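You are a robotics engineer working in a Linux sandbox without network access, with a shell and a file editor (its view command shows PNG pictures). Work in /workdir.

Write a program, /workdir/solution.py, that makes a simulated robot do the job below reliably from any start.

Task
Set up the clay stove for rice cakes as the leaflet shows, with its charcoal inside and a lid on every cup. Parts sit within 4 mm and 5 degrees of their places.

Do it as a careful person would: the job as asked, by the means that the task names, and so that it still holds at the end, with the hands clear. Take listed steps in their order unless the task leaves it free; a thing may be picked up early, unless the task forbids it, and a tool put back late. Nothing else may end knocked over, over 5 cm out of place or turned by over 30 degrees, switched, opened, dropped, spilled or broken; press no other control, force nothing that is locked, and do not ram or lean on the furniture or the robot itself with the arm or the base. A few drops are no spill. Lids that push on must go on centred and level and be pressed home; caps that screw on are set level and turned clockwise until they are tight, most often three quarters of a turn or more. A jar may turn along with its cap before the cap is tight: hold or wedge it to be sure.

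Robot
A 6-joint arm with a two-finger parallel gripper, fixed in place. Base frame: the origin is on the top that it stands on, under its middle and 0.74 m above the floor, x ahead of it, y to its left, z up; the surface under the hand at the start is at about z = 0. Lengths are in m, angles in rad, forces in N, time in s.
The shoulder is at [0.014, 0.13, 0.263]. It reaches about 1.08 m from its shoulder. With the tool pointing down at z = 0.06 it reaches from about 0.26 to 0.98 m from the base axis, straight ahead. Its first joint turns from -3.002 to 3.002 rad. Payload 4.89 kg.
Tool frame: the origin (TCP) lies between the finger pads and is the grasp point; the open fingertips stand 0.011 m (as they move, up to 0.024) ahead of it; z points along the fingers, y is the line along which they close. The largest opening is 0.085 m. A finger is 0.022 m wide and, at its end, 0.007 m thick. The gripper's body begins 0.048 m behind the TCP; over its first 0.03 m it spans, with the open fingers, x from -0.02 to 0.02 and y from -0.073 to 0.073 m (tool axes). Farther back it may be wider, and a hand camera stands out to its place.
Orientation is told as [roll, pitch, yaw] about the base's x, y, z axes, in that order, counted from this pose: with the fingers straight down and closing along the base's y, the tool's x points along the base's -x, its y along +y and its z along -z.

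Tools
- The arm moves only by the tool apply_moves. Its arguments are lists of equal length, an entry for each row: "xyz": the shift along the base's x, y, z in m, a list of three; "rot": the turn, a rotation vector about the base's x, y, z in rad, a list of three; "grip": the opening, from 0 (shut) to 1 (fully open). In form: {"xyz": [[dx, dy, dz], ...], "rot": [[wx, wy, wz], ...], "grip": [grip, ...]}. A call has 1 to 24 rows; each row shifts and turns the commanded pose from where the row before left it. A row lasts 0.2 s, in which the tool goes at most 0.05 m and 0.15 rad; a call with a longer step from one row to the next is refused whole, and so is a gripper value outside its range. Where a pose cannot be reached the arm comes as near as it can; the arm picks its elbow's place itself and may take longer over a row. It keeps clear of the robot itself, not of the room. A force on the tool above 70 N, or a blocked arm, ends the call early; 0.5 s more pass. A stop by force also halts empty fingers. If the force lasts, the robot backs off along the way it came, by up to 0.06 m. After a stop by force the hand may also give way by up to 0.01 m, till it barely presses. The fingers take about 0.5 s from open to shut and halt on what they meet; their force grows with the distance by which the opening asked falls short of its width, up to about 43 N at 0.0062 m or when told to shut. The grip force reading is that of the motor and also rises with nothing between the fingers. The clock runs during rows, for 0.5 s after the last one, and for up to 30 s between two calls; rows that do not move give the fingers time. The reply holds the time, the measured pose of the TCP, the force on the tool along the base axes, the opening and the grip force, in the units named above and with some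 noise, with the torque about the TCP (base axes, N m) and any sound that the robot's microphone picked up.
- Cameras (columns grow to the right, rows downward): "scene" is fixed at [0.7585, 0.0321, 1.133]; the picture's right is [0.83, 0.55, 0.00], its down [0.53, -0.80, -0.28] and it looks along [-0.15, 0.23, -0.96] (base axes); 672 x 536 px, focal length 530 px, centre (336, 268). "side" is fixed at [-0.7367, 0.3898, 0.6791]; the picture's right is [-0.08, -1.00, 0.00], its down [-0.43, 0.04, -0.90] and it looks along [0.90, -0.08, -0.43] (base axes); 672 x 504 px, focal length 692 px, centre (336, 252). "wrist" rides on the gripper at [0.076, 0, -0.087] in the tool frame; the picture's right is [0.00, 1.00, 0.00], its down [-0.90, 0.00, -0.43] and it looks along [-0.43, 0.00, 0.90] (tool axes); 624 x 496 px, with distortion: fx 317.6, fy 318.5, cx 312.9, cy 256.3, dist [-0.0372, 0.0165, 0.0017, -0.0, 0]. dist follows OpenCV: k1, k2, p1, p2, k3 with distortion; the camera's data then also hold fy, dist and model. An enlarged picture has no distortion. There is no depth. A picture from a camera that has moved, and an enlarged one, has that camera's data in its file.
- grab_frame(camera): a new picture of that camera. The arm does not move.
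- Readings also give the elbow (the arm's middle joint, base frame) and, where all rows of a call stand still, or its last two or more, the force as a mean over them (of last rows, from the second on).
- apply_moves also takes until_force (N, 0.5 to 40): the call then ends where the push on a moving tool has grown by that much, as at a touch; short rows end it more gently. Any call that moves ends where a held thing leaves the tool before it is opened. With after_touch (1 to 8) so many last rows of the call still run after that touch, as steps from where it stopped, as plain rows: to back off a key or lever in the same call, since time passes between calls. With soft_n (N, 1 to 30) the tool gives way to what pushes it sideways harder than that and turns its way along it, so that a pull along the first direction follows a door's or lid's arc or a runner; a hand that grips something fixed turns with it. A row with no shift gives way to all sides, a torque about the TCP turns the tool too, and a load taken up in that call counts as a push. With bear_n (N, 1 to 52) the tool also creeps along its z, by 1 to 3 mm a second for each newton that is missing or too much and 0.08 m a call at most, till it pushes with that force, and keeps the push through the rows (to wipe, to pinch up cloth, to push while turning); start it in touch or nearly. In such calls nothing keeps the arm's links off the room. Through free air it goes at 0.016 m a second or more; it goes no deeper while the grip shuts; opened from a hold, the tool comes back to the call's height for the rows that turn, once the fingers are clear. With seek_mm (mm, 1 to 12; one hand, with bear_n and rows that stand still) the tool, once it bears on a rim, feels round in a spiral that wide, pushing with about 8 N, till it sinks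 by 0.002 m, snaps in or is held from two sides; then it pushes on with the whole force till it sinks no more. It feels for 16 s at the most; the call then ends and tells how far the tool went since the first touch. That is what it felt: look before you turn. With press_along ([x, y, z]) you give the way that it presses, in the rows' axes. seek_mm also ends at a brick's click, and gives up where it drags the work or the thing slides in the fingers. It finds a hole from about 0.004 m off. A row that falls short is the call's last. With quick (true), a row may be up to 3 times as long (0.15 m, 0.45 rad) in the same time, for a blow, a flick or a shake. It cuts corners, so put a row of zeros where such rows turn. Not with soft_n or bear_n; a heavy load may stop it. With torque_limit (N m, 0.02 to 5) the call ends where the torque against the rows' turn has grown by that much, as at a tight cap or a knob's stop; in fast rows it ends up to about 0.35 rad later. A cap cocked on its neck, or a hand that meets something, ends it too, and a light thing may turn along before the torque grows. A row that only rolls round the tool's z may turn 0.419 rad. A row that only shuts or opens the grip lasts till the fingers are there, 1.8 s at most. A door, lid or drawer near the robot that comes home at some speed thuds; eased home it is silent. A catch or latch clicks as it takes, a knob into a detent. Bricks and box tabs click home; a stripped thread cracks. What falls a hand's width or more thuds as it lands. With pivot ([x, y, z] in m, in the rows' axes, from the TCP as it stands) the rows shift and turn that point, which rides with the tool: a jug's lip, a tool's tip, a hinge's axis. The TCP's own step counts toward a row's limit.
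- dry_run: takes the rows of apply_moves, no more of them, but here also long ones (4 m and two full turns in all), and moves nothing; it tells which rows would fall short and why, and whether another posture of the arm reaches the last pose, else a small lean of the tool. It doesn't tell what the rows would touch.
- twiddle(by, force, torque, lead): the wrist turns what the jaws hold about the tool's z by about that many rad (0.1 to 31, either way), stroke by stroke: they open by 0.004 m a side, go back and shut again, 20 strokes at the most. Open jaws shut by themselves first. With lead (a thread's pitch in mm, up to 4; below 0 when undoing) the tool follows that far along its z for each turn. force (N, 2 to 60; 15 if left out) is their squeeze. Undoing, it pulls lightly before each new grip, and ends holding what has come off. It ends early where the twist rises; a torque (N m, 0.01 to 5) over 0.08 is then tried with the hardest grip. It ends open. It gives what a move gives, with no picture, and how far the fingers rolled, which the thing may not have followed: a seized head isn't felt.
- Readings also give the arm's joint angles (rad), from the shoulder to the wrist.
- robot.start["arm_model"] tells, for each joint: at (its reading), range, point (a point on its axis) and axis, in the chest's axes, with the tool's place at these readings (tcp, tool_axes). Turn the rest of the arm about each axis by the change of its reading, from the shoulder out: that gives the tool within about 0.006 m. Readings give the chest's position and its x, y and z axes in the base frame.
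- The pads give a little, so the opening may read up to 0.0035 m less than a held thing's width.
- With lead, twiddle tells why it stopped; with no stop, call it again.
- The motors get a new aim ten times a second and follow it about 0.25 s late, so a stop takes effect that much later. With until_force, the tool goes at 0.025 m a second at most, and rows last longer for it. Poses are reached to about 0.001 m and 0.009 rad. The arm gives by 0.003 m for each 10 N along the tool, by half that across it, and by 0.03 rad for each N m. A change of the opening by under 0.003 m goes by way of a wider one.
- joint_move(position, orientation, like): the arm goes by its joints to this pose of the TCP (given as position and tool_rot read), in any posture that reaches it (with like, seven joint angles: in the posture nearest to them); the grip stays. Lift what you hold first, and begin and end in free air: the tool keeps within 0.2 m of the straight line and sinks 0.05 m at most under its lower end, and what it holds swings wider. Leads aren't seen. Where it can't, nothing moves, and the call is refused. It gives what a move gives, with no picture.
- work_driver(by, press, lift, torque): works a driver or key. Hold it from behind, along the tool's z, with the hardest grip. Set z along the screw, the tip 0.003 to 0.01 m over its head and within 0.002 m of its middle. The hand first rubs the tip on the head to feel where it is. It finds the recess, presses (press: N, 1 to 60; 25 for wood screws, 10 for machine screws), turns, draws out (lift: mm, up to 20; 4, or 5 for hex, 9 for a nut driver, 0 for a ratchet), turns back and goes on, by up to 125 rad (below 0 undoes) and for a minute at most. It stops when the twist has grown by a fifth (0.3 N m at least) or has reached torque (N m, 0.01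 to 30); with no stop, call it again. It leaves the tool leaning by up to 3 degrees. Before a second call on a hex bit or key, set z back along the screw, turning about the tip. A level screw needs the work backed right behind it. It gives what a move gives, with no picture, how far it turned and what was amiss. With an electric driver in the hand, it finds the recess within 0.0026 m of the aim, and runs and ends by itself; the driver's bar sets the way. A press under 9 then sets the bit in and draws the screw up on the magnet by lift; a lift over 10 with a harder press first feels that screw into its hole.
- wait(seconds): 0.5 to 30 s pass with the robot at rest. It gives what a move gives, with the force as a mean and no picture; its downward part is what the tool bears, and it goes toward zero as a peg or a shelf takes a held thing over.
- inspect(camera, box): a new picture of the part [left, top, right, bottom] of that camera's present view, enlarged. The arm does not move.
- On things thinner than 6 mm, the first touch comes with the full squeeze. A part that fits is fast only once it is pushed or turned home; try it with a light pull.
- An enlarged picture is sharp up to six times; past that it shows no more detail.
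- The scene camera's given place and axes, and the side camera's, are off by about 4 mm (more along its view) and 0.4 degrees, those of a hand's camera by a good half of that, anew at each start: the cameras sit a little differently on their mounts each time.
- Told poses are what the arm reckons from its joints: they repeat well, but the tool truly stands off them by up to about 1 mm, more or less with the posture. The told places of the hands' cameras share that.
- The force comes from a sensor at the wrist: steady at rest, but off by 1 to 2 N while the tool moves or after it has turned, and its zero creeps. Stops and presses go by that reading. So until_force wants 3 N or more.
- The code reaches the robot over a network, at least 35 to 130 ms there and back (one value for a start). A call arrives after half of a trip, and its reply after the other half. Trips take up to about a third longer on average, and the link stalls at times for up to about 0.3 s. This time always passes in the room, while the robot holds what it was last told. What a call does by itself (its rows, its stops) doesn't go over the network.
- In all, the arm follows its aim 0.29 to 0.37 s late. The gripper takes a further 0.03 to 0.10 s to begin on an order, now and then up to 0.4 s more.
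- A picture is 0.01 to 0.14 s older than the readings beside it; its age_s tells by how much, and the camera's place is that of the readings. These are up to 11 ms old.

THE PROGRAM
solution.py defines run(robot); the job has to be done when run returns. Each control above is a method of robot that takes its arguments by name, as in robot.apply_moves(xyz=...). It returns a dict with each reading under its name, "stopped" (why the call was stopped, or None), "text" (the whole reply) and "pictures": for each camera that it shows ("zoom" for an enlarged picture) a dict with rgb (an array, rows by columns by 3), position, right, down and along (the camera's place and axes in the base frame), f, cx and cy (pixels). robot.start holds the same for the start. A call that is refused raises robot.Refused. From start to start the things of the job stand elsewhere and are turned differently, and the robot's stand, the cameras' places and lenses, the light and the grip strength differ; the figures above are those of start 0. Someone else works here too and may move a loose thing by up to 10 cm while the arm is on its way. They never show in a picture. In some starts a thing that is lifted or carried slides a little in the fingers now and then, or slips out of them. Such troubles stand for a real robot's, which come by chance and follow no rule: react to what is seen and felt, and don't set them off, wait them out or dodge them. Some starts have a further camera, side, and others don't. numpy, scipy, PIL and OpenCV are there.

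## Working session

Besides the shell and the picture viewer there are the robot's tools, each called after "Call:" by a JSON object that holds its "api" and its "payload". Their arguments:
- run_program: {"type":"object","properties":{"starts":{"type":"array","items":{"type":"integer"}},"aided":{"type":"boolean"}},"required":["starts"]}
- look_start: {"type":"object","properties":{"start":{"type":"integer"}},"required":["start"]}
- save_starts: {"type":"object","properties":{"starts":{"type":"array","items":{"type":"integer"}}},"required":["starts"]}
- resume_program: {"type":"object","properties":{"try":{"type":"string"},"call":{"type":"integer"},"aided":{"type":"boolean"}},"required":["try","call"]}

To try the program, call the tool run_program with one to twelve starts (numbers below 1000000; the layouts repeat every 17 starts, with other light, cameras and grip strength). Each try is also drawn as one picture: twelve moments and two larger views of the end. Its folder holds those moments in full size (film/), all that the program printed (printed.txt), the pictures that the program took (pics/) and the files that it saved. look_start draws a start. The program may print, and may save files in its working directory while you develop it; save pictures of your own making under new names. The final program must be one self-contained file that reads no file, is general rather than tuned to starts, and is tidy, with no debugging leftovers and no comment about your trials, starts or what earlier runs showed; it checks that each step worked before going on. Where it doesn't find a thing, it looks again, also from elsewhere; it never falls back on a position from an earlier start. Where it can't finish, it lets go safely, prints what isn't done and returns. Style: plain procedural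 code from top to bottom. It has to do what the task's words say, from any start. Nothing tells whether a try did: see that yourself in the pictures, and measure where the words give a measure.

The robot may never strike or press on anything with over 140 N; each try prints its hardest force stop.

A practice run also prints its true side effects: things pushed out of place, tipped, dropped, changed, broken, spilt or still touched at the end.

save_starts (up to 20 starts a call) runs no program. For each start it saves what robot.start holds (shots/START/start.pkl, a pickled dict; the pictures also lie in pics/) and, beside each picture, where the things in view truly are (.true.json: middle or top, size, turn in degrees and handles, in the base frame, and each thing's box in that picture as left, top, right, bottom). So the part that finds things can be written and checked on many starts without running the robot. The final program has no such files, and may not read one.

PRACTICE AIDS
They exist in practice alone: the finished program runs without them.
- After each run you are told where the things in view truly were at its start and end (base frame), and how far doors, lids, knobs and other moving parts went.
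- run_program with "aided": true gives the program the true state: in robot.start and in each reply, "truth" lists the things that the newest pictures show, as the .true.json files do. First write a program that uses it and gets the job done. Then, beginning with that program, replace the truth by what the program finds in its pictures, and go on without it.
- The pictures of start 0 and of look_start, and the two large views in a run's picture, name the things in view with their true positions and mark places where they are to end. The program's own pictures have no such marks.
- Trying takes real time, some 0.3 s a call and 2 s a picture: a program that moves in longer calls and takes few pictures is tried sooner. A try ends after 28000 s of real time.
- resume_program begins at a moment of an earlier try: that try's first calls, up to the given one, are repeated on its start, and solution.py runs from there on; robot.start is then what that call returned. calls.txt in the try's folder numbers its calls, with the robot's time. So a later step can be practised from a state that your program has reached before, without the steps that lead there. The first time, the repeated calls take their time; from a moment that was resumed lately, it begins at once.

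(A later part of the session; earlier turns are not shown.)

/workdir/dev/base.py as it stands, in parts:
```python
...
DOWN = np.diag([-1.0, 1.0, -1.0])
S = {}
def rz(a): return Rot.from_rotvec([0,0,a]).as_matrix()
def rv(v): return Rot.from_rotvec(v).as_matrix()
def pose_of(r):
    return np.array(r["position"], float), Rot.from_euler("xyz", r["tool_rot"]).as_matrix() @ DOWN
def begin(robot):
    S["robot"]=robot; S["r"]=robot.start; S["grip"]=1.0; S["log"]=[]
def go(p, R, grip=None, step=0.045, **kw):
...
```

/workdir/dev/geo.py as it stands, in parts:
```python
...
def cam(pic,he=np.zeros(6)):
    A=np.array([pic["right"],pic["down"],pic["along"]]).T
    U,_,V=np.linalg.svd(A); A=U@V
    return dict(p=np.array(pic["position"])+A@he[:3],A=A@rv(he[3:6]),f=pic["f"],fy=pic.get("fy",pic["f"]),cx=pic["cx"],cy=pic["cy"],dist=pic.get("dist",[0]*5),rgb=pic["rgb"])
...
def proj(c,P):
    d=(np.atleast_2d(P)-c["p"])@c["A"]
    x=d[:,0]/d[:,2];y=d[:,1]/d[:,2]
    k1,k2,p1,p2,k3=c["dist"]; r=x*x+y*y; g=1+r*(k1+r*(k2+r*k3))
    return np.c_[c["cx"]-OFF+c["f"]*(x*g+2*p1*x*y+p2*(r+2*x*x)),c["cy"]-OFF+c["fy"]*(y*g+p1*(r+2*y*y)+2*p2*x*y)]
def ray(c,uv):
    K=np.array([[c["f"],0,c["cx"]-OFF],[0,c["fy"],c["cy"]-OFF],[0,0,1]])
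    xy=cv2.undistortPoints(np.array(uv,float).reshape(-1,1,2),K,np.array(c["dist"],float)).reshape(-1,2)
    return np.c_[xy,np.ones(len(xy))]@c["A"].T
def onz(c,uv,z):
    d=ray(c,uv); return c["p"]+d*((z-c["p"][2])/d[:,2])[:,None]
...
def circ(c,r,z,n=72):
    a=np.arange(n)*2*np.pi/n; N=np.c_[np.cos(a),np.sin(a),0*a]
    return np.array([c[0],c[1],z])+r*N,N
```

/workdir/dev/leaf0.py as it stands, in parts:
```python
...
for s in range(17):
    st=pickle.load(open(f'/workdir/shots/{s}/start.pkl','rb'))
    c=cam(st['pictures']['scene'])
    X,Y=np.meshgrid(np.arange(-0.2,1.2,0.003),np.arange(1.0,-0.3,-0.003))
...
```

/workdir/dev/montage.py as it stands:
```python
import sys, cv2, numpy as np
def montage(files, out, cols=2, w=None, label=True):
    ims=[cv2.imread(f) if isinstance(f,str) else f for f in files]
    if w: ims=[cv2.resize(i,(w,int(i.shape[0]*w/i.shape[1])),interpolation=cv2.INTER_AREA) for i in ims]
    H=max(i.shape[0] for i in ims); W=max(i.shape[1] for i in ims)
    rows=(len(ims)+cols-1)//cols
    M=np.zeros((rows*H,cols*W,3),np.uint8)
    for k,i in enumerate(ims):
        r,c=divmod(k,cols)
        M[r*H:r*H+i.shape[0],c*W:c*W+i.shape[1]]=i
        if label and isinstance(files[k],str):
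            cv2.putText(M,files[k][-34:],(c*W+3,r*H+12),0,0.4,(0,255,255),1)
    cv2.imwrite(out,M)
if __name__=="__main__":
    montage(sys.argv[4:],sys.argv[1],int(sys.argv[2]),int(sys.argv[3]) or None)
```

```bash
cd /workdir; grep -v "^go" runs/004*/printed.txt | head -48
```

```text
zero 0.9 [0.3628, 0.2494, 0.3898] [0.002, 0.0, 0.0] [0.4, 0.1, 0.0] [0.19, 0.03, -0.01] 0.0851 0.0 None
zero 1.9 [0.3628, 0.2494, 0.3898] [0.002, 0.0, 0.0] [0.1, 0.2, -0.1] [0.1, 0.24, -0.05] 0.0851 0.1 None
zero 2.8 [0.3628, 0.2494, 0.3898] [0.002, 0.0, 0.0] [0.0, 0.3, 0.0] [0.02, 0.24, -0.1] 0.0851 0.0 None
zero 3.7 [0.3628, 0.2494, 0.3898] [0.002, 0.0, 0.0] [0.0, 0.2, 0.1] [0.09, 0.25, 0.09] 0.0851 0.2 None
zero 4.7 [0.3628, 0.2494, 0.3898] [0.002, 0.0, 0.0] [-0.1, 0.4, 0.2] [0.09, 0.31, 0.23] 0.0851 0.2 None
wait 5.7 [0.3628, 0.2494, 0.3898] [0.002, 0.0, 0.0] [0.2, 0.5, 0.1] [0.16, 0.4, 0.13] 0.0851 0.1 None
wait 6.8 [0.3628, 0.2494, 0.3898] [0.002, 0.0, 0.0] [0.4, 0.3, 0.0] [0.24, 0.41, 0.1] 0.0851 0.0 None
wait 7.9 [0.3628, 0.2494, 0.3898] [0.002, 0.0, 0.0] [0.0, 0.3, -0.1] [0.14, 0.31, 0.11] 0.0851 0.0 None
ud 8.8 [0.3626, 0.2493, 0.4] [0.002, 0.0, 0.0] [0.6, 0.3, -0.4] None 0.0851 0.0 None
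ud 9.7 [0.3629, 0.2493, 0.3894] [0.002, 0.002, 0.0] [1.2, 0.3, 1.0] None 0.0851 0.0 None
ud 10.7 [0.3627, 0.2491, 0.3998] [0.002, 0.0, 0.0] [0.5, 0.1, -0.1] None 0.0851 0.0 None
ud 11.6 [0.3629, 0.2492, 0.3897] [0.002, 0.002, 0.0] [0.6, 0.1, 0.2] None 0.0851 0.0 None
ud 12.5 [0.3626, 0.2492, 0.3998] [0.002, 0.0, 0.0] [0.9, 0.1, -0.1] None 0.0851 0.1 None
ud 13.5 [0.3628, 0.2492, 0.3898] [0.002, 0.002, 0.0] [0.5, 0.6, 1.0] None 0.0851 0.0 None
ud 14.4 [0.363, 0.249, 0.3998] [0.002, 0.0, 0.0] [0.7, 0.8, -0.3] None 0.0851 0.0 None
ud 15.3 [0.363, 0.249, 0.3897] [0.002, 0.002, 0.0] [0.9, 0.0, 0.7] None 0.0851 0.0 None
big 16.9 [0.5234, 0.2493, 0.3893] [0.002, 0.004, 0.0] [-0.3, 0.3, 0.7] None 0.0851 0.1 None
big 18.4 [0.3624, 0.2488, 0.3894] [0.002, -0.002, 0.0] [0.4, -0.2, 0.5] None 0.0851 0.1 None
big 19.9 [0.5231, 0.2488, 0.3897] [0.002, 0.003, 0.0] [0.3, -0.1, 0.0] None 0.0851 0.1 None
big 21.5 [0.3631, 0.2489, 0.3894] [0.002, -0.002, 0.0] [1.1, 0.6, 0.6] None 0.0851 0.0 None
big 23.0 [0.5231, 0.2493, 0.3896] [0.002, 0.003, 0.0] [0.2, 0.6, 0.2] None 0.0851 0.0 None
big 24.5 [0.3633, 0.2492, 0.3892] [0.001, -0.002, 0.0] [0.3, 0.2, 0.1] None 0.0851 0.1 None
tiny 25.5 [0.3633, 0.2492, 0.3893] [0.001, 0.0, 0.0] [0.7, 0.2, 0.0] None 0.0851 0.2 None
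tiny 26.4 [0.3633, 0.2492, 0.3892] [0.001, 0.0, 0.0] [0.7, 0.1, 0.2] None 0.0851 0.0 None
tiny 27.4 [0.3642, 0.2497, 0.3896] [0.001, 0.0, 0.0] [0.6, 0.1, 0.6] None 0.0851 0.0 None
tiny 28.3 [0.3647, 0.2487, 0.3894] [0.001, 0.0, 0.0] [0.0, -0.4, 0.6] None 0.0851 0.1 None
cam [-0.077   0.0007  0.0873] [-0.3504 -0.3484  1.5413]
cam [-0.0066 -0.0747  0.0869] [-0.349  -0.3492  1.5408]
cam [ 0.0732 -0.0104  0.0872] [-0.3471 -0.3492  1.5416]
cam [-0.0072  0.0761  0.0873] [-0.3495 -0.3475  1.543 ]
cam [-0.0773  0.0008  0.0873] [-0.3507 -0.3482  1.5413]
touch 57.4 [0.4002, 0.0006, 0.0111] [-0.002, 0.0, 0.004] [0.4, 0.4, 0.5] None 0.0851 0.2 stopped in row 24: the force on the tool changed by as much as was asked; the commanded pose now lies on the row's line, as far along as the tool got
clock: 57.4
position: [0.4002, 0.0006, 0.0111]
tool_rot: [-0.002, 0.0, 0.004]
ft_force: [0.4, 0.4, 0.5]
ft_torque: [-0.04, 0.04, 0.0]
finger_gap: 0.0851
finger_force: 0.2
joint angles: [-0.401, 0.457, 0.0, 2.621, 3.081, 1.573, -0.405]
elbow: [0.2361, -0.067, 0.6439]
joints allow a turn about the tool's z of: [3.316, -2.618]
chest position: [0.0001, -0.0002, 0.2632]
chest axes: [[1.0, 0.0, 0.0], [0.0, 1.0, 0.0], [0.0, 0.0, 1.0]]
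stopped in row 24: the force on the tool changed by as much as was asked; the commanded pose now lies on the row's line, as far along as the tool got
 after 58.5 [0.4002, 0.0006, 0.0111] [-0.004, 0.0, 0.004] [0.6, 0.1, 0.7] [0.38, 0.17, 0.69] 0.0851 0.2 None
touch 64.1 [0.3998, -0.0006, 0.0173] [-0.002, 0.0, -0.005] [-0.2, 0.2, 0.9] None 0.0664 0.5 stopped in row 17: the force on the tool changed by as much as was asked; the commanded pose now lies on the row's line, as far along as the tool got
 after 65.3 [0.3998, -0.0005, 0.0173] [-0.003, 0.0, -0.005] [-0.3, -0.1, 0.8] [-0.28, -0.11, 0.93] 0.0664 0.1 None
```

View /tmp/m1.png

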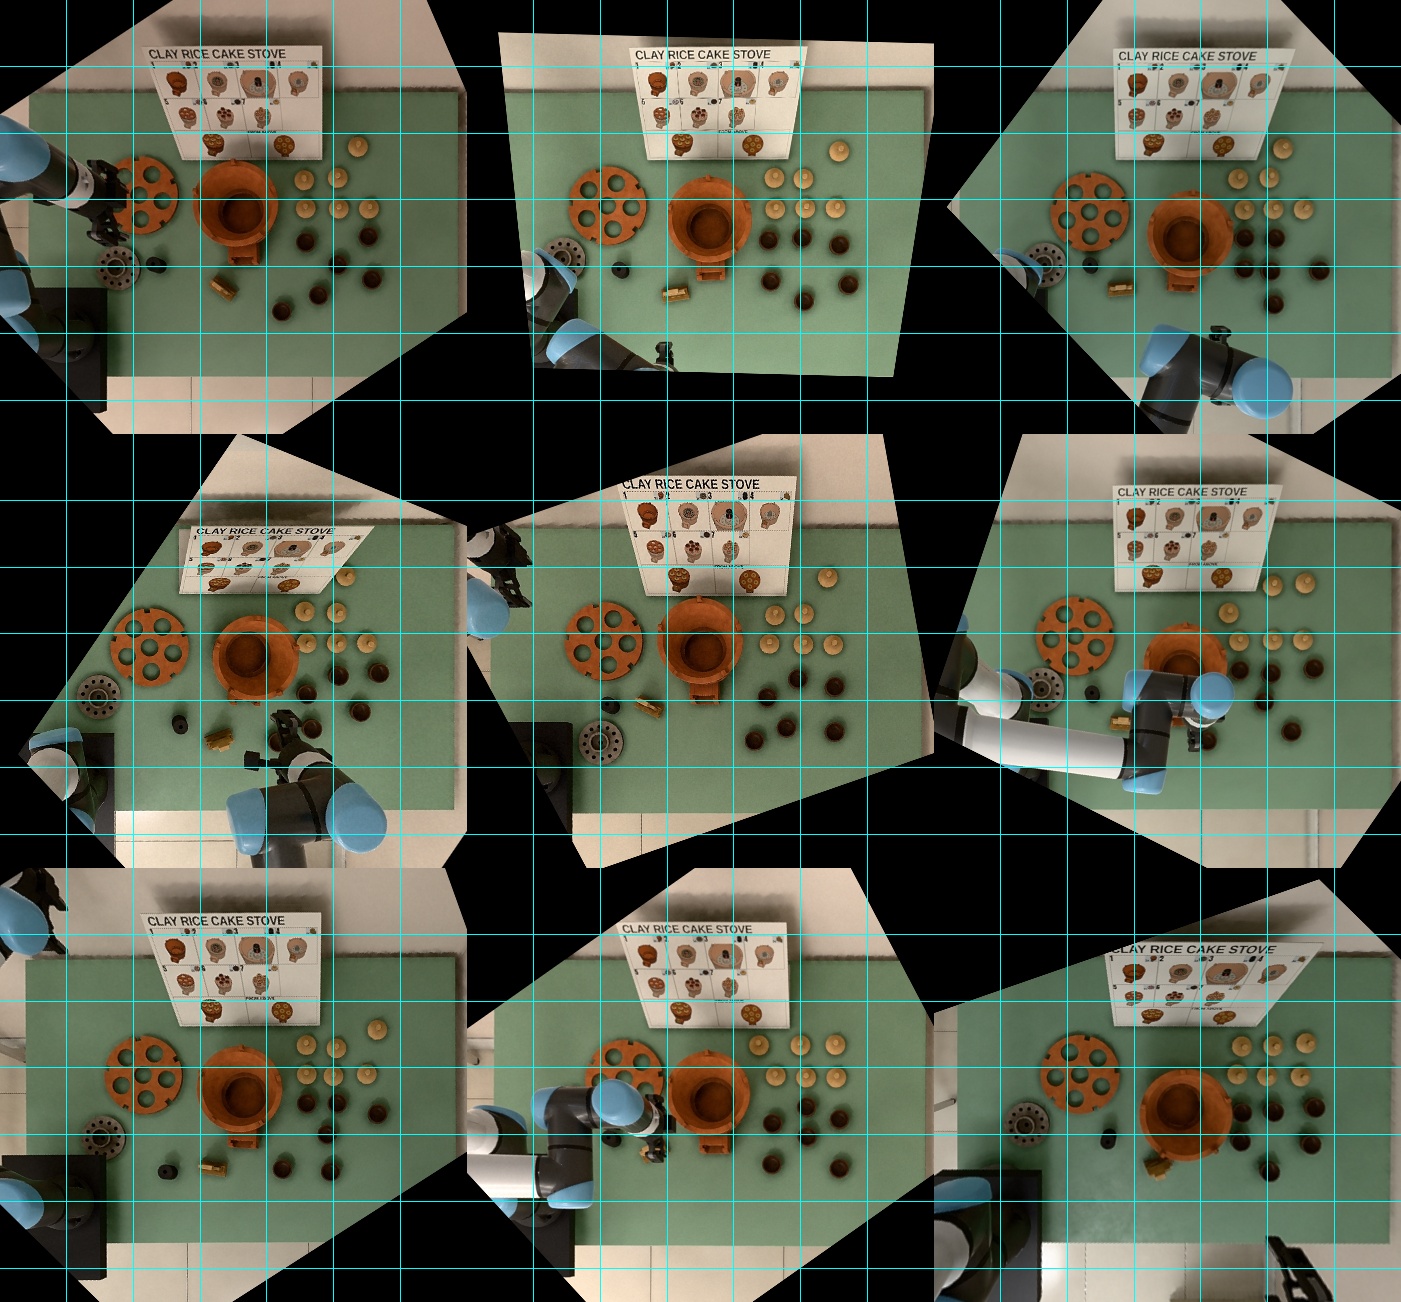

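View /tmp/m2.png

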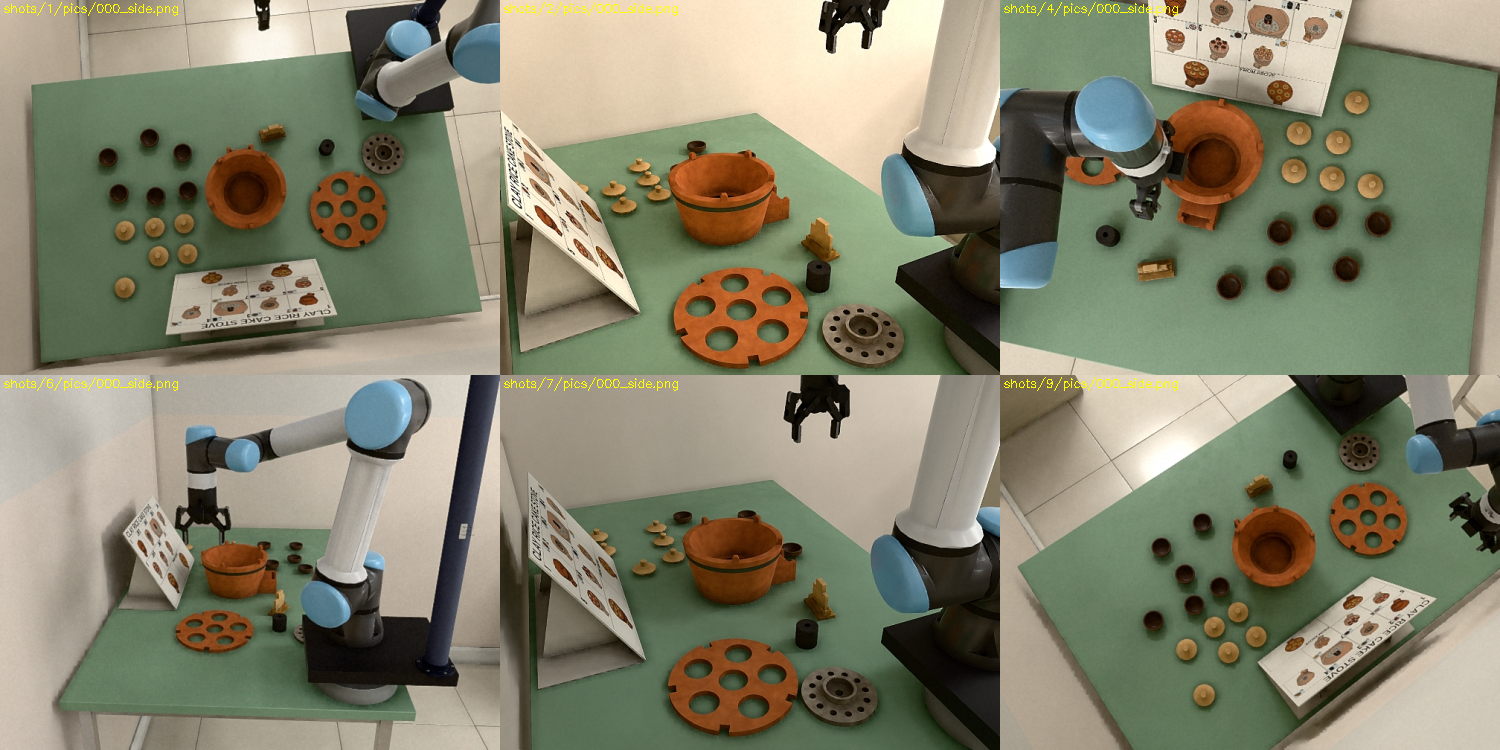

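```bash
cd /workdir; cat dev/base.py > solution.py; cat >> solution.py <<'EOF'
def run(robot):
    begin(robot)
    Z=[[0,0,0]]
    go([0.36,0.25,0.25],DOWN,grip=1)
    p0,R0=pose_of(S["r"])
    for tgt in ([0.149,0.197],[0.109,0.187],[0.207,0.082],[0.083,0.23],[0.108,0.282],[0.219,0.178]):
        az=np.arctan2(tgt[1],tgt[0]-0.06)
        for flip in (0,1):
          out=[]
          for da in (-0.4,0,0.4,0.8,1.2,1.6):
            got=None
            for lean in (0,8,15,20,25,30,36):
                a=az+da
                R=rz(a)@rv([0,np.radians(lean),0])@rz(-np.pi*flip)@DOWN
                Rm=rz((a-np.pi*flip)/2)@DOWN
                p=np.r_[tgt,0.014]-R[:,2]*0.019
                pre=p+np.array([0.1*np.cos(az),0.1*np.sin(az),0.1])
                r=robot.dry_run(xyz=[list((pre-p0)/2)]*2+[list(p+[0,0,0.04]-pre),[0,0,-0.04]],rot=[list(Rot.from_matrix(Rm@R0.T).as_rotvec()),list(Rot.from_matrix(R@Rm.T).as_rotvec())]+Z*2,grip=[0.85]*4)
                if "would fall short" not in r: got=lean; break
            out.append(got)
          print(tgt,round(np.hypot(tgt[1],tgt[0]-0.06),3),flip,out)
EOF
```

```text
(no output)
```

Call:
{"api": "run_program", "payload": {"starts": [0], "aided": true}}

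```text
start 0: the program ran to its end; ended at 22 s after 315 calls; force stops 0; side effects: none; picture: runs/005_start0/film.png
truly, at the start (base frame, m): clay stove middle [0.528, 0.338, 0.07], turned 2.0 degrees; fire grate middle [0.149, 0.197, 0.012], turned 8.0 degrees; charcoal briquette middle [0.27, 0.203, 0.023], turned -5.0 degrees; cup plate middle [0.212, 0.415, 0.006], turned 4.0 degrees; clay cup middle [0.641, 0.066, 0.012], turned -3.0 degrees; clay lid middle [0.711, 0.376, 0.016], turned -5.0 degrees; clay cup middle [0.75, 0.114, 0.012], turned 13.0 degrees; clay lid middle [0.81, 0.375, 0.016], turned 25.0 degrees; clay cup middle [0.907, 0.161, 0.012], turned 47.0 degrees; clay lid middle [0.9, 0.375, 0.016], turned 50.0 degrees; clay cup middle [0.712, 0.271, 0.012], turned 111.0 degrees; clay lid middle [0.707, 0.46, 0.016], turned 79.0 degrees; clay cup middle [0.806, 0.205, 0.012], turned 150.0 degrees; clay lid middle [0.807, 0.467, 0.016], turned 98.0 degrees; clay cup middle [0.897, 0.288, 0.012], turned 179.0 degrees; clay lid middle [0.867, 0.56, 0.016], turned 136.0 degrees
truly, at the end (base frame, m): clay stove middle [0.528, 0.338, 0.07], turned 2.0 degrees; fire grate middle [0.149, 0.197, 0.012], turned 8.0 degrees; charcoal briquette middle [0.27, 0.203, 0.023], turned -5.0 degrees; cup plate middle [0.212, 0.415, 0.006], turned 4.0 degrees; clay cup middle [0.641, 0.066, 0.012], turned -3.0 degrees; clay lid middle [0.711, 0.376, 0.016], turned -5.0 degrees; clay cup middle [0.75, 0.114, 0.012], turned 13.0 degrees; clay lid middle [0.81, 0.375, 0.016], turned 25.0 degrees; clay cup middle [0.907, 0.161, 0.012], turned 47.0 degrees; clay lid middle [0.9, 0.375, 0.016], turned 50.0 degrees; clay cup middle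 [0.712, 0.271, 0.012], turned 111.0 degrees; clay lid middle [0.707, 0.46, 0.016], turned 79.0 degrees; clay cup middle [0.806, 0.205, 0.012], turned 150.0 degrees; clay lid middle [0.807, 0.467, 0.016], turned 98.0 degrees; clay cup middle [0.897, 0.288, 0.012], turned 179.0 degrees; clay lid middle [0.867, 0.56, 0.016], turned 136.0 degrees
go [0.36 0.25 0.25] err mm [ 0.1 -0.6 -0.1] rot err [ 0.002  0.002 -0.   ] t 1.5 []
[0.149, 0.197] 0.216 0 [15, 15, 15, 20, 30, None]
[0.149, 0.197] 0.216 1 [None, 15, 15, 20, 30, None]
[0.109, 0.187] 0.193 0 [20, 20, 20, 25, 36, None]
[0.109, 0.187] 0.193 1 [20, 20, 20, 25, 36, None]
[0.207, 0.082] 0.168 0 [30, 25, 30, None, None, None]
[0.207, 0.082] 0.168 1 [30, 25, 30, None, None, None]
[0.083, 0.23] 0.231 0 [15, 15, 15, 15, 25, None]
[0.083, 0.23] 0.231 1 [None, 15, 15, 15, 25, None]
[0.108, 0.282] 0.286 0 [0, 0, 0, 0, 0, 0]
[0.108, 0.282] 0.286 1 [None, 0, 0, 0, 0, 0]
[0.219, 0.178] 0.239 0 [15, 15, 15, 15, 20, None]
[0.219, 0.178] 0.239 1 [None, 15, 15, 15, 20, None]
```

Call:
{"api": "save_starts", "payload": {"starts": [17,18,19,20,21,22,23,24,25,26,27,28,29,30,31,32,33,34,35,36]}}

```text
shots/17: start.pkl, pics/000_scene.true.json, pics/000_wrist.true.json, pics/000_side.true.json
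shots/18: start.pkl, pics/000_scene.true.json, pics/000_wrist.true.json, pics/000_side.true.json
shots/19: start.pkl, pics/000_scene.true.json, pics/000_wrist.true.json, pics/000_side.true.json
shots/20: start.pkl, pics/000_scene.true.json, pics/000_wrist.true.json, pics/000_side.true.json
shots/21: start.pkl, pics/000_scene.true.json, pics/000_wrist.true.json, pics/000_side.true.json
shots/22: start.pkl, pics/000_scene.true.json, pics/000_wrist.true.json, pics/000_side.true.json
shots/23: start.pkl, pics/000_scene.true.json, pics/000_wrist.true.json, pics/000_side.true.json
shots/24: start.pkl, pics/000_scene.true.json, pics/000_wrist.true.json, pics/000_side.true.json
shots/25: start.pkl, pics/000_scene.true.json, pics/000_wrist.true.json, pics/000_side.true.json
shots/26: start.pkl, pics/000_scene.true.json, pics/000_wrist.true.json, pics/000_side.true.json
shots/27: start.pkl, pics/000_scene.true.json, pics/000_wrist.true.json, pics/000_side.true.json
shots/28: start.pkl, pics/000_scene.true.json, pics/000_wrist.true.json, pics/000_side.true.json
shots/29: start.pkl, pics/000_scene.true.json, pics/000_wrist.true.json, pics/000_side.true.json
shots/30: start.pkl, pics/000_scene.true.json, pics/000_wrist.true.json, pics/000_side.true.json
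shots/31: start.pkl, pics/000_scene.true.json, pics/000_wrist.true.json, pics/000_side.true.json
shots/32: start.pkl, pics/000_scene.true.json, pics/000_wrist.true.json, pics/000_side.true.json
shots/33: start.pkl, pics/000_scene.true.json, pics/000_wrist.true.json, pics/000_side.true.json
shots/34: start.pkl, pics/000_scene.true.json, pics/000_wrist.true.json, pics/000_side.true.json
shots/35: start.pkl, pics/000_scene.true.json, pics/000_wrist.true.json, pics/000_side.true.json
shots/36: start.pkl, pics/000_scene.true.json, pics/000_wrist.true.json, pics/000_side.true.json
```

```bash
cd /workdir/dev; cat > col0.py <<'EOF'
from geo import *
import json,glob
import matplotlib; matplotlib.use('Agg'); import matplotlib.pyplot as plt
spots={'clay stove':(0.108,0.125),'fire grate':(0.06,0.0096),'charcoal briquette':(0.014,0.045),'cup plate':(0.036,0.011),'clay cup':(0.02,0.022),'clay lid':(0.02,0.011)}
cols=dict(zip(spots,'r c k m b y'.split()))
fig,ax=plt.subplots(2,2,figsize=(16,12)); ax=ax.ravel()
for s in range(37):
    st=pickle.load(open(f'/workdir/shots/{s}/start.pkl','rb'))
    if s>16: print(s,list(st['pictures']),st['position'],st['pictures']['scene']['position'],st['pictures']['scene']['f'],st['pictures']['wrist']['f'],st['pictures']['wrist']['dist'],json.load(open(f'/workdir/shots/{s}/pics/000_scene.true.json'))['things'][0]['centre']) if s<24 else None
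    for name in ('scene','wrist'):
        c=cam(st['pictures'][name]); im=cv2.GaussianBlur(c['rgb'].astype(np.float32),(0,0),1.0)
        Lg=np.log(im+6); F=np.dstack([Lg[...,0]-Lg[...,1],Lg[...,1]-Lg[...,2],Lg[...,1]])
        g=(F[...,0]<-0.03)&(F[...,1]>0.03)&(im[...,1]>50); t=np.median(F[g],0)
        ax[2].plot(t[0],t[1],'g.' if name=='scene' else 'gx')
        X=np.random.rand(60,3)*[0.8,0.1,0]+[0.25,-0.1,0]; u=proj(c,X).round().astype(int); H,W=im.shape[:2]
        if name=='wrist':
            u=u[(u[:,0]>0)&(u[:,0]<W)&(u[:,1]>0)&(u[:,1]<280)]; v=F[u[:,1],u[:,0]]-t
            ax[0].plot(v[:,0],v[:,1],'g.',ms=2);ax[1].plot(v[:,0],v[:,2],'g.',ms=2)
        for th in json.load(open(f'/workdir/shots/{s}/pics/000_{name}.true.json'))['things']:
            r,z=spots[th['name']]; ce=np.array(th['centre'])
            if th['name']=='clay stove': ce[1]+=0.0155
            u=proj(c,circ(ce,r,z,24)[0]).round().astype(int)
            if u.min()<0 or u[:,0].max()>=W or u[:,1].max()>=(H if name=='scene' else 300): continue
            v=F[u[:,1],u[:,0]]; m=np.median(v,0); v=v-t
            k=cols[th['name']]
            ax[0].plot(v[:,0],v[:,1],k+'.',ms=1.5);ax[1].plot(v[:,0],v[:,2],k+'.',ms=1.5)
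            mk='.' if name=='scene' else 'x'
            ax[2].plot(m[0],m[1],k+mk); ax[3].plot(m[0]-t[0],m[2]-t[2],k+mk)
for a in ax:a.grid()
plt.tight_layout();plt.savefig('/tmp/m1.png',dpi=80)
EOF
python3 col0.py
```

```text
Traceback (most recent call last):
  File "/workdir/dev/col0.py", line 3, in <module>
    import matplotlib; matplotlib.use('Agg'); import matplotlib.pyplot as plt
    ^^^^^^^^^^^^^^^^^
ModuleNotFoundError: No module named 'matplotlib'
```

View /tmp/m1.png

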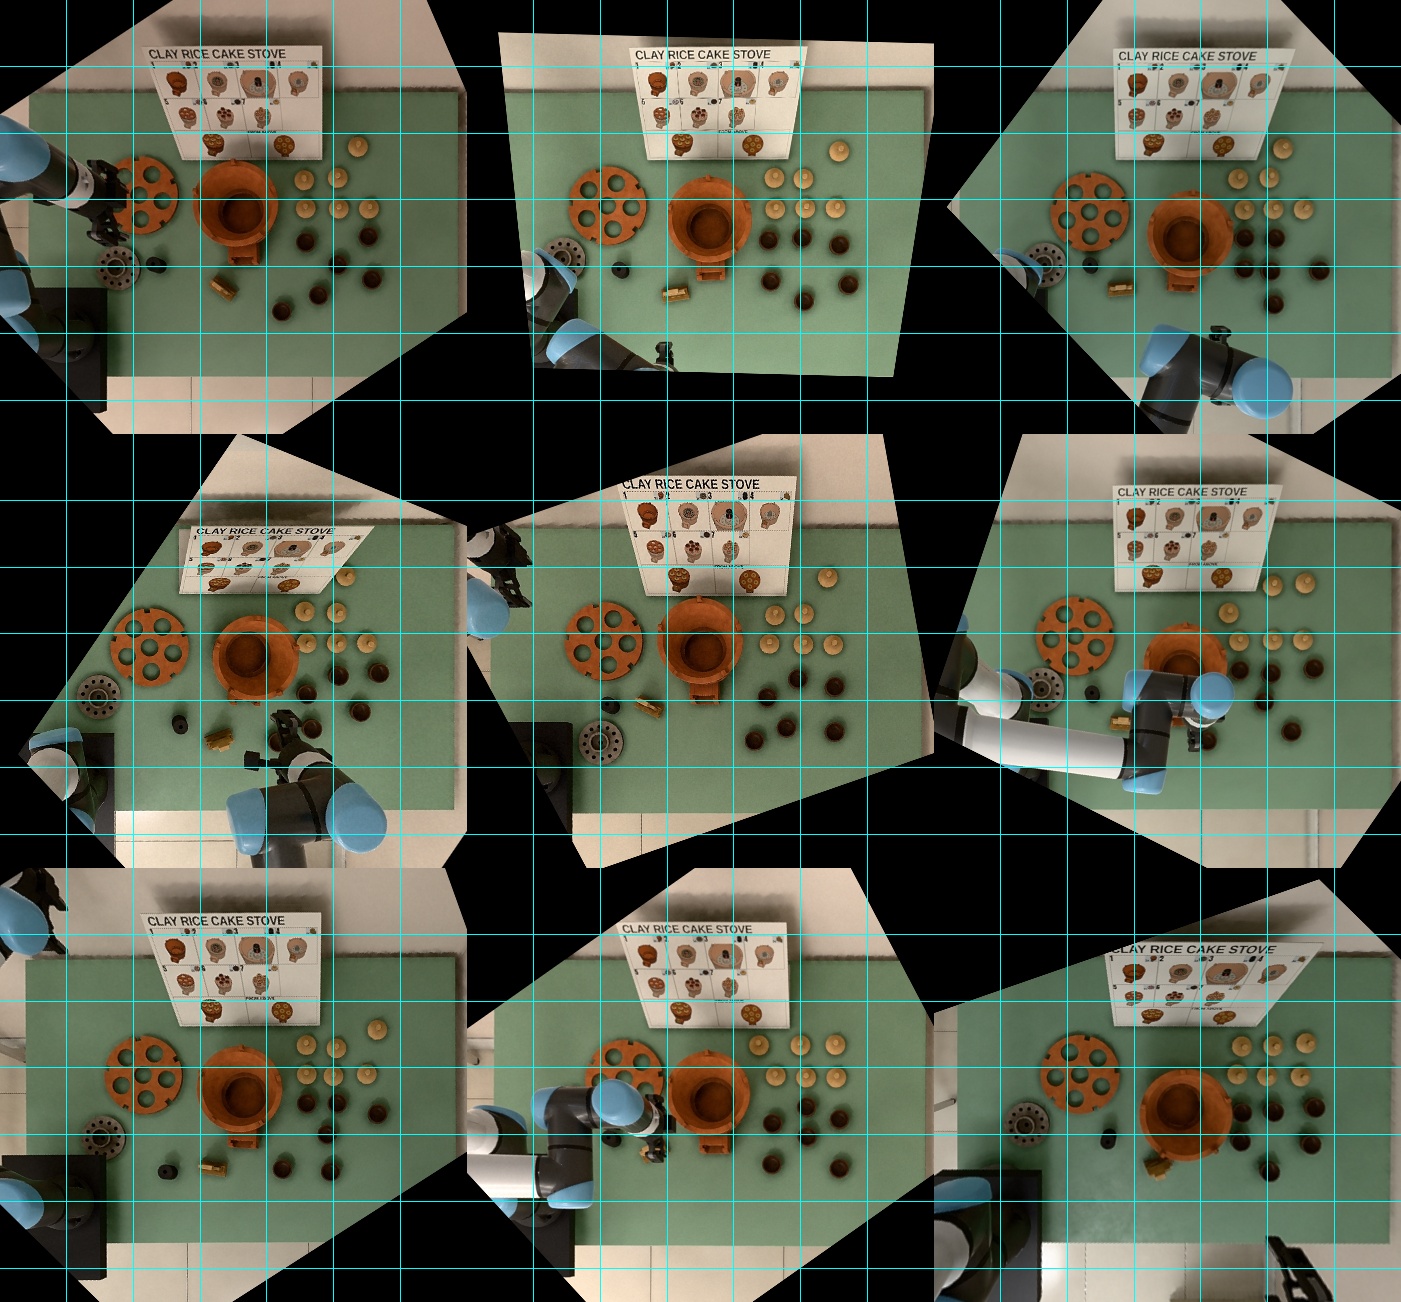

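```bash
cd /workdir/dev; cat > col0.py <<'EOF'
from geo import *
import json,glob,collections
spots={'clay stove':(0.108,0.125),'fire grate':(0.06,0.0096),'charcoal briquette':(0.014,0.045),'cup plate':(0.036,0.011),'clay cup':(0.02,0.022),'clay lid':(0.02,0.011)}
A=collections.defaultdict(list);M=collections.defaultdict(list)
for s in range(37):
    st=pickle.load(open(f'/workdir/shots/{s}/start.pkl','rb'))
    if s in (0,17,18,19,20,34,35): print(s,list(st['pictures']),st['position'],st['pictures']['scene']['position'],st['pictures']['scene']['f'],st['pictures']['wrist']['f'],st['pictures']['wrist']['dist'],json.load(open(f'/workdir/shots/{s}/pics/000_scene.true.json'))['things'][0]['centre'],st['arm_model']['point'][0])
    for name in ('scene','wrist'):
        c=cam(st['pictures'][name]); im=cv2.GaussianBlur(c['rgb'].astype(np.float32),(0,0),1.0)
        Lg=np.log(im+6); F=np.dstack([Lg[...,0]-Lg[...,1],Lg[...,1]-Lg[...,2],Lg[...,1]])
        g=(F[...,0]<-0.03)&(F[...,1]>0.03)&(im[...,1]>50); t=np.median(F[g],0)
        M['table '+name].append(t);A['table '+name].append(F[g][::100]-t);H,W=im.shape[:2]
        for th in json.load(open(f'/workdir/shots/{s}/pics/000_{name}.true.json'))['things']:
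            r,z=spots[th['name']]; ce=np.array(th['centre'])
            if th['name']=='clay stove': ce[1]+=0.0155
            u=proj(c,circ(ce,r,z,24)[0]).round().astype(int)
            if u.min()<0 or u[:,0].max()>=W or u[:,1].max()>=(H if name=='scene' else 300): continue
            v=F[u[:,1],u[:,0]]-t; A[th['name']+' '+name].append(v); M[th['name']+' '+name].append(np.median(v,0))
        if name=='scene':
            u=proj(c,np.c_[np.linspace(.36,.75,20),np.full(20,.535),np.full(20,0.012)]).round().astype(int);v=F[u[:,1],u[:,0]]-t;A['leaf'].append(v);M['leaf'].append(np.median(v,0))
np.set_printoptions(precision=2,suppress=True,linewidth=200)
for k in sorted(M):
    print(f'{k:26s}',len(M[k]),*np.percentile(M[k],[2,50,98],axis=0).T,' px',*np.percentile(np.vstack(A[k]),[5,95],axis=0).T)
EOF
python3 col0.py; cd ..;  python3 dev/montage.py /tmp/m2.png 4 400 shots/{3,5,6,8,13,18,20,23,25,26,29,32}/pics/000_wrist.png
```

```text
0 ['scene', 'wrist', 'side'] [0.3628, 0.2494, 0.3898] [0.7585 0.0321 1.133 ] 529.9 317.6 [-0.0372  0.0165  0.0017 -0.      0.    ] [0.528, 0.338, 0.07] [0.06, 0.0, 0.0]
17 ['scene', 'wrist', 'side'] [0.5335, 0.0263, 0.3844] [ 0.872  -0.0741  1.448 ] 736.3 317.6 [-0.0372  0.0165  0.0017 -0.      0.    ] [0.528, 0.338, 0.07] [0.06, 0.0, 0.0]
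18 ['scene', 'wrist', 'side'] [0.4684, 0.3366, 0.3858] [ 0.3998 -0.499   0.7353] 257.0 317.6 [-0.0372  0.0165  0.0017 -0.      0.    ] [0.525, 0.294, 0.07] [0.06, 0.0, 0.0]
19 ['scene', 'wrist', 'side'] [0.1579, 0.4562, 0.3611] [ 0.5942 -0.0109  1.1235] 611.5 317.6 [-0.0372  0.0165  0.0017 -0.      0.    ] [0.542, 0.261, 0.07] [0.06, 0.0, 0.0]
20 ['scene', 'wrist', 'side'] [0.4916, -0.1594, 0.3491] [ 0.5436 -0.1872  1.1784] 736.3 317.6 [-0.0372  0.0165  0.0017 -0.      0.    ] [0.524, 0.349, 0.07] [0.06, 0.0, 0.0]
34 ['scene', 'wrist', 'side'] [0.4994, 0.0586, 0.318] [0.392  0.4211 1.1785] 540.2 317.6 [-0.0372  0.0165  0.0017 -0.      0.    ] [0.528, 0.338, 0.07] [0.06, 0.0, 0.0]
35 ['scene', 'wrist', 'side'] [0.5565, -0.124, 0.3473] [ 0.5829 -0.1056  1.2007] 736.3 317.6 [-0.0372  0.0165  0.0017 -0.      0.    ] [0.525, 0.294, 0.07] [0.06, 0.0, 0.0]
charcoal briquette scene   37 [0.09 0.3  0.47] [-0.03  0.02  0.3 ] [-1.68 -1.31 -0.82]  px [0.02 0.39] [-0.05  0.24] [-1.85 -0.39]
charcoal briquette wrist   11 [0.26 0.28 0.38] [-0.07 -0.01  0.06] [-1.47 -1.29 -1.23]  px [0.25 0.39] [-0.07  0.06] [-1.52 -1.2 ]
clay cup scene             222 [0.23 0.71 0.83] [0.17 0.46 0.73] [-1.97 -1.63 -0.71]  px [0.14 0.88] [0.1  0.85] [-2.27 -0.58]
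clay cup wrist             30 [0.71 0.77 0.8 ] [0.43 0.6  0.83] [-1.95 -1.77 -1.2 ]  px [0.6  0.89] [0.31 0.92] [-2.31 -1.24]
clay lid scene             222 [0.3  0.44 0.48] [0.19 0.28 0.41] [-0.34 -0.12  0.01]  px [0.18 0.51] [0.16 0.52] [-0.4  0.1]
clay lid wrist             18 [0.43 0.45 0.55] [0.26 0.32 0.49] [-0.41 -0.13 -0.03]  px [0.42 0.8 ] [0.22 0.61] [-0.53  0.04]
clay stove scene           37 [0.69 0.8  0.85] [0.41 0.55 0.64] [-0.57 -0.5  -0.44]  px [0.22 0.9 ] [-0.02  0.87] [-0.9  -0.14]
clay stove wrist           2 [0.79 0.79 0.8 ] [0.55 0.56 0.57] [-0.51 -0.51 -0.5 ]  px [0.76 0.84] [0.48 0.69] [-0.71 -0.41]
cup plate scene            37 [0.38 0.79 0.82] [0.34 0.5  0.6 ] [-0.95 -0.45 -0.38]  px [0.27 0.85] [0.22 0.67] [-0.94 -0.34]
cup plate wrist            8 [0.74 0.78 0.8 ] [0.37 0.48 0.55] [-0.48 -0.44 -0.43]  px [0.73 0.81] [0.35 0.59] [-0.52 -0.38]
fire grate scene           36 [0.09 0.27 0.32] [-0.14 -0.04  0.04] [-0.92 -0.39 -0.26]  px [-0.08  0.37] [-0.24  0.22] [-1.58 -0.11]
fire grate wrist           2 [0.26 0.27 0.28] [-0.07 -0.06 -0.05] [-0.28 -0.27 -0.27]  px [0.2  0.32] [-0.09  0.21] [-1.34 -0.14]
leaf                       37 [0.21 0.23 0.9 ] [-0.16 -0.12  0.89] [-0.59  0.06  0.31]  px [0.21 0.83] [-0.17  0.78] [-0.76  0.45]
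table scene                37 [-0.25 -0.18 -0.12] [0.2  0.25 0.29] [4.64 4.82 5.04]  px [-0.03  0.03] [-0.04  0.1 ] [-0.38  0.17]
table wrist                37 [-0.25 -0.17 -0.13] [0.17 0.24 0.28] [4.74 4.9  5.13]  px [-0.02  0.04] [-0.05  0.09] [-0.4   0.17]
```

View /tmp/m2.png

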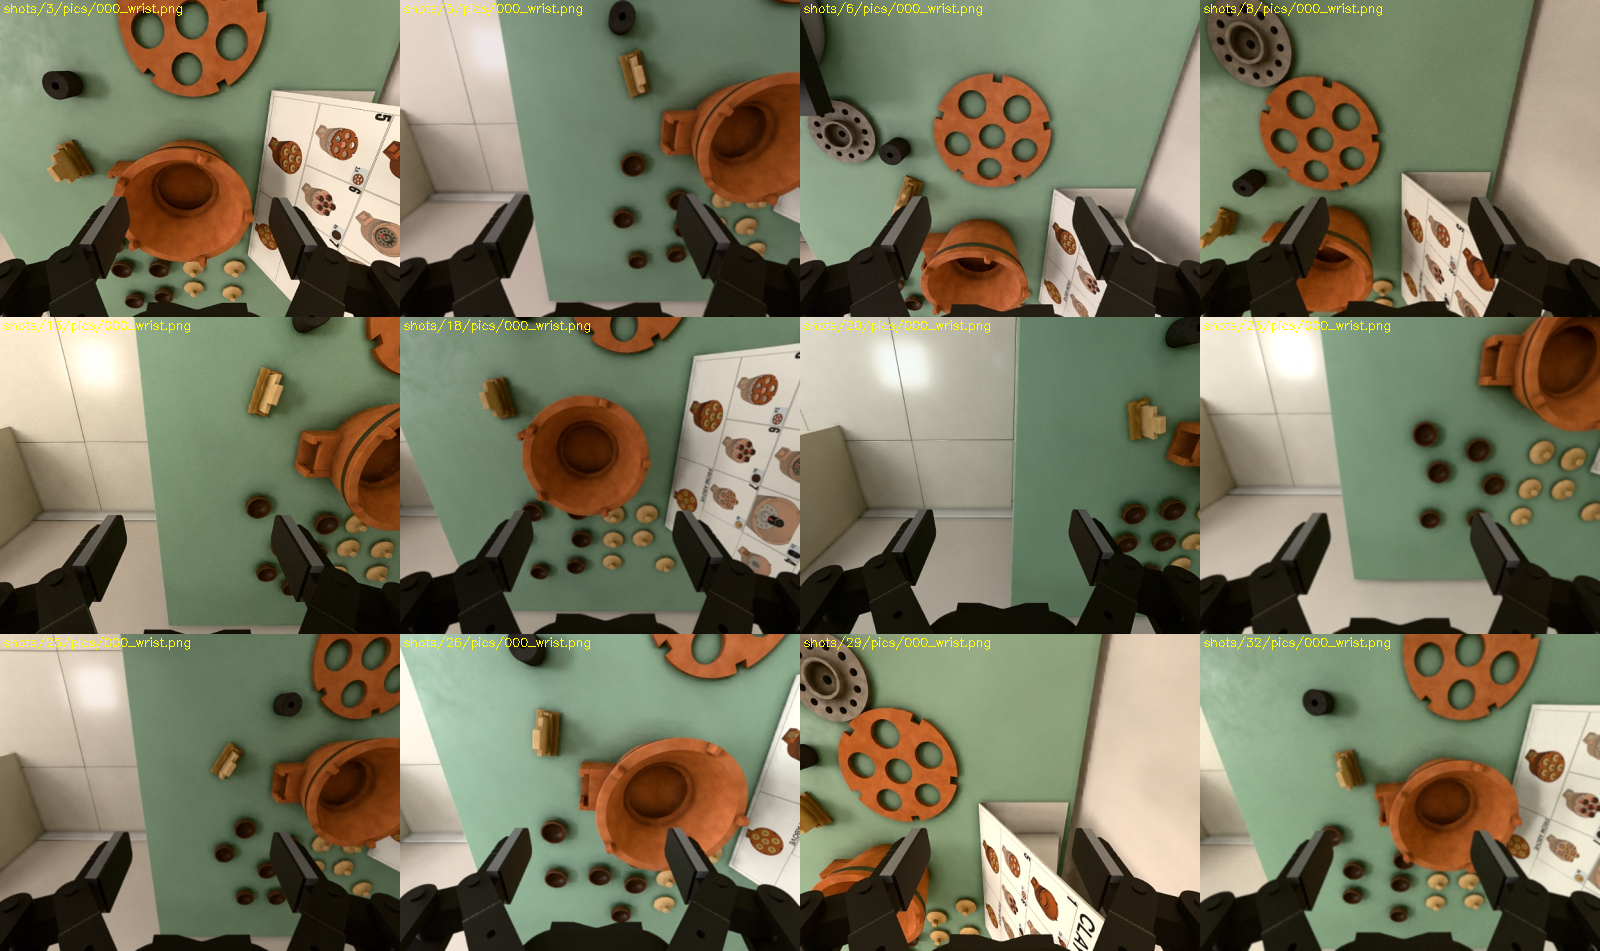

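```bash
cd /workdir/dev; cat > cal2.py <<'EOF'
from geo import *
import json
L=dict(pickle.load(open('/workdir/runs/003_start0/log.pkl','rb')))
pic=lambda t:list(L[t]['pictures'].values())[0]
he=np.load('he0.npy')
def sc(s,n): return cam(pickle.load(open(f'/workdir/shots/{s}/start.pkl','rb'))['pictures'][n])
def zc(k):
    j=json.load(open(f'/workdir/runs/002_start0/pics/{k:03d}_zoom.json')); j['rgb']=cv2.imread(f'/workdir/runs/002_start0/pics/{k:03d}_zoom.png')[:,:,::-1]; return cam(j)
def tri(obs):
    A=np.zeros((3,3));b=np.zeros(3);cs=[]
    for c,uv in obs:
        d=ray(c,uv)[0];d/=np.linalg.norm(d);M=np.eye(3)-np.outer(d,d);A+=M;b+=M@c['p'];cs.append((c,uv))
    P=np.linalg.solve(A,b); return np.round(P,4),[float(np.round(np.linalg.norm(proj(c,P)[0]-uv),1)) for c,uv in cs]
print('slab FL',tri([(sc(0,'scene'),(126,219)),(sc(0,'side'),(454,334)),(sc(2,'side'),(532,359)),(sc(16,'scene'),(476,281)),(sc(4,'scene'),(534,416))]))
print('slab RL',tri([(sc(0,'side'),(504,454)),(sc(16,'scene'),(601,305)),(sc(6,'side'),(415,396))]), onz(sc(0,'side'),(504,454),0.1))
print('slab RLb',tri([(sc(0,'side'),(500,479)),(sc(16,'scene'),(598,314)),(sc(6,'side'),(413,413))]))
print('slab FR',onz(sc(16,'scene'),(492,175),0.1))
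print('leaf TL',tri([(sc(0,'scene'),(341,20)),(sc(1,'scene'),(197,16)),(sc(4,'scene'),(179,505)),(sc(2,'scene'),(55,181))]))
print('leaf TR',tri([(sc(0,'scene'),(528,123)),(sc(1,'scene'),(465,8)),(sc(4,'scene'),(53,272)),(sc(16,'scene'),(62,431))]))
print('leaf BL',tri([(sc(0,'scene'),(305,143)),(sc(1,'scene'),(220,172)),(sc(4,'scene'),(288,460)),(sc(16,'scene'),(357,416))]))
print('leaf BR',tri([(sc(0,'scene'),(458,234)),(sc(1,'scene'),(449,166)),(sc(4,'scene'),(178,281)),(sc(16,'scene'),(197,354))]))
def ortho(c,ctr,yaw,z,half,res,vertical=None):
    g=np.arange(-half,half,res); X,Y=np.meshgrid(g,-g)
    Q=np.c_[X.ravel(),Y.ravel(),0*X.ravel()] if not vertical else np.c_[X.ravel(),0*X.ravel(),Y.ravel()]
    P=Q@rz(yaw).T+[ctr[0],ctr[1],z]
    u=proj(c,P).astype(np.float32).reshape(*X.shape,2)
    im=cv2.remap(np.ascontiguousarray(c['rgb']),u[...,0],u[...,1],cv2.INTER_CUBIC)[:,:,::-1].copy()
    im=(255*(im/255.)**0.7).astype(np.uint8)
    for t in np.arange(-half,half,0.005):
        for s in np.arange(-half,half,0.005): cv2.circle(im,(int(round((t+half)/res)),int(round((s+half)/res))),2 if abs(t)<1e-6 or abs(s)<1e-6 else 1,(255,255,0),-1)
    return im
ims=[]
y=0.0745
for k in (0,2):
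    a=y+k*2*np.pi/5; ims.append(ortho(cam(pic('plate0z'),he),np.array([.21033,.41668])+(rz(a)@[0,.11,0])[:2],a,0.011,0.02,0.0001))
y=np.radians(2)
for t,k in (('stove90z',2),('stove90z',0)):
    a=y+k*2*np.pi/5; ims.append(ortho(cam(pic(t),he),np.array([.52529,.355])+(rz(a)@[0,.11,0])[:2],a,0.14,0.02,0.0001))
a=y+2*np.pi/5; ims.append(ortho(zc(9),np.array([.527,.3538])+(rz(a)@[0,.115,0])[:2],a,0.13,0.02,0.0001,True))
ims.append(ortho(zc(12),[.75,.114],np.pi/2-0.18,0.01,0.04,0.0002,True))
im=cv2.imread('/workdir/runs/002_start0/pics/003_zoom.png'); ims.append(cv2.resize(im[115:375,100:360],(400,400),interpolation=cv2.INTER_CUBIC))
im=cv2.imread('/workdir/runs/002_start0/pics/003_zoom.png'); ims.append(cv2.resize(im[305:385,592:672],(400,400),interpolation=cv2.INTER_CUBIC))
from montage import montage
montage(ims,'/tmp/m1.png',4)
EOF
python3 cal2.py
```

```text
slab FL (array([0.1559, 0.1332, 0.0916]), [5.6, 7.1, 2.6, 4.5, 5.9])
slab RL (array([-0.1184,  0.1285,  0.106 ]), [7.6, 3.7, 3.7]) [[-0.10740154  0.13327436  0.1       ]]
slab RLb (array([-0.1328,  0.1349,  0.08  ]), [8.0, 2.3, 4.0])
slab FR [[ 0.15849082 -0.20326408  0.1       ]]
leaf TL (array([0.3431, 0.6755, 0.2545]), [1.4, 2.3, 1.5, 1.7])
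leaf TR (array([0.7621, 0.6764, 0.257 ]), [1.6, 1.6, 2.9, 5.1])
leaf BL (array([ 0.3373,  0.5275, -0.017 ]), [1.8, 1.0, 2.2, 0.8])
leaf BR (array([ 0.765 ,  0.5259, -0.0103]), [1.1, 0.6, 3.1, 1.4])
```

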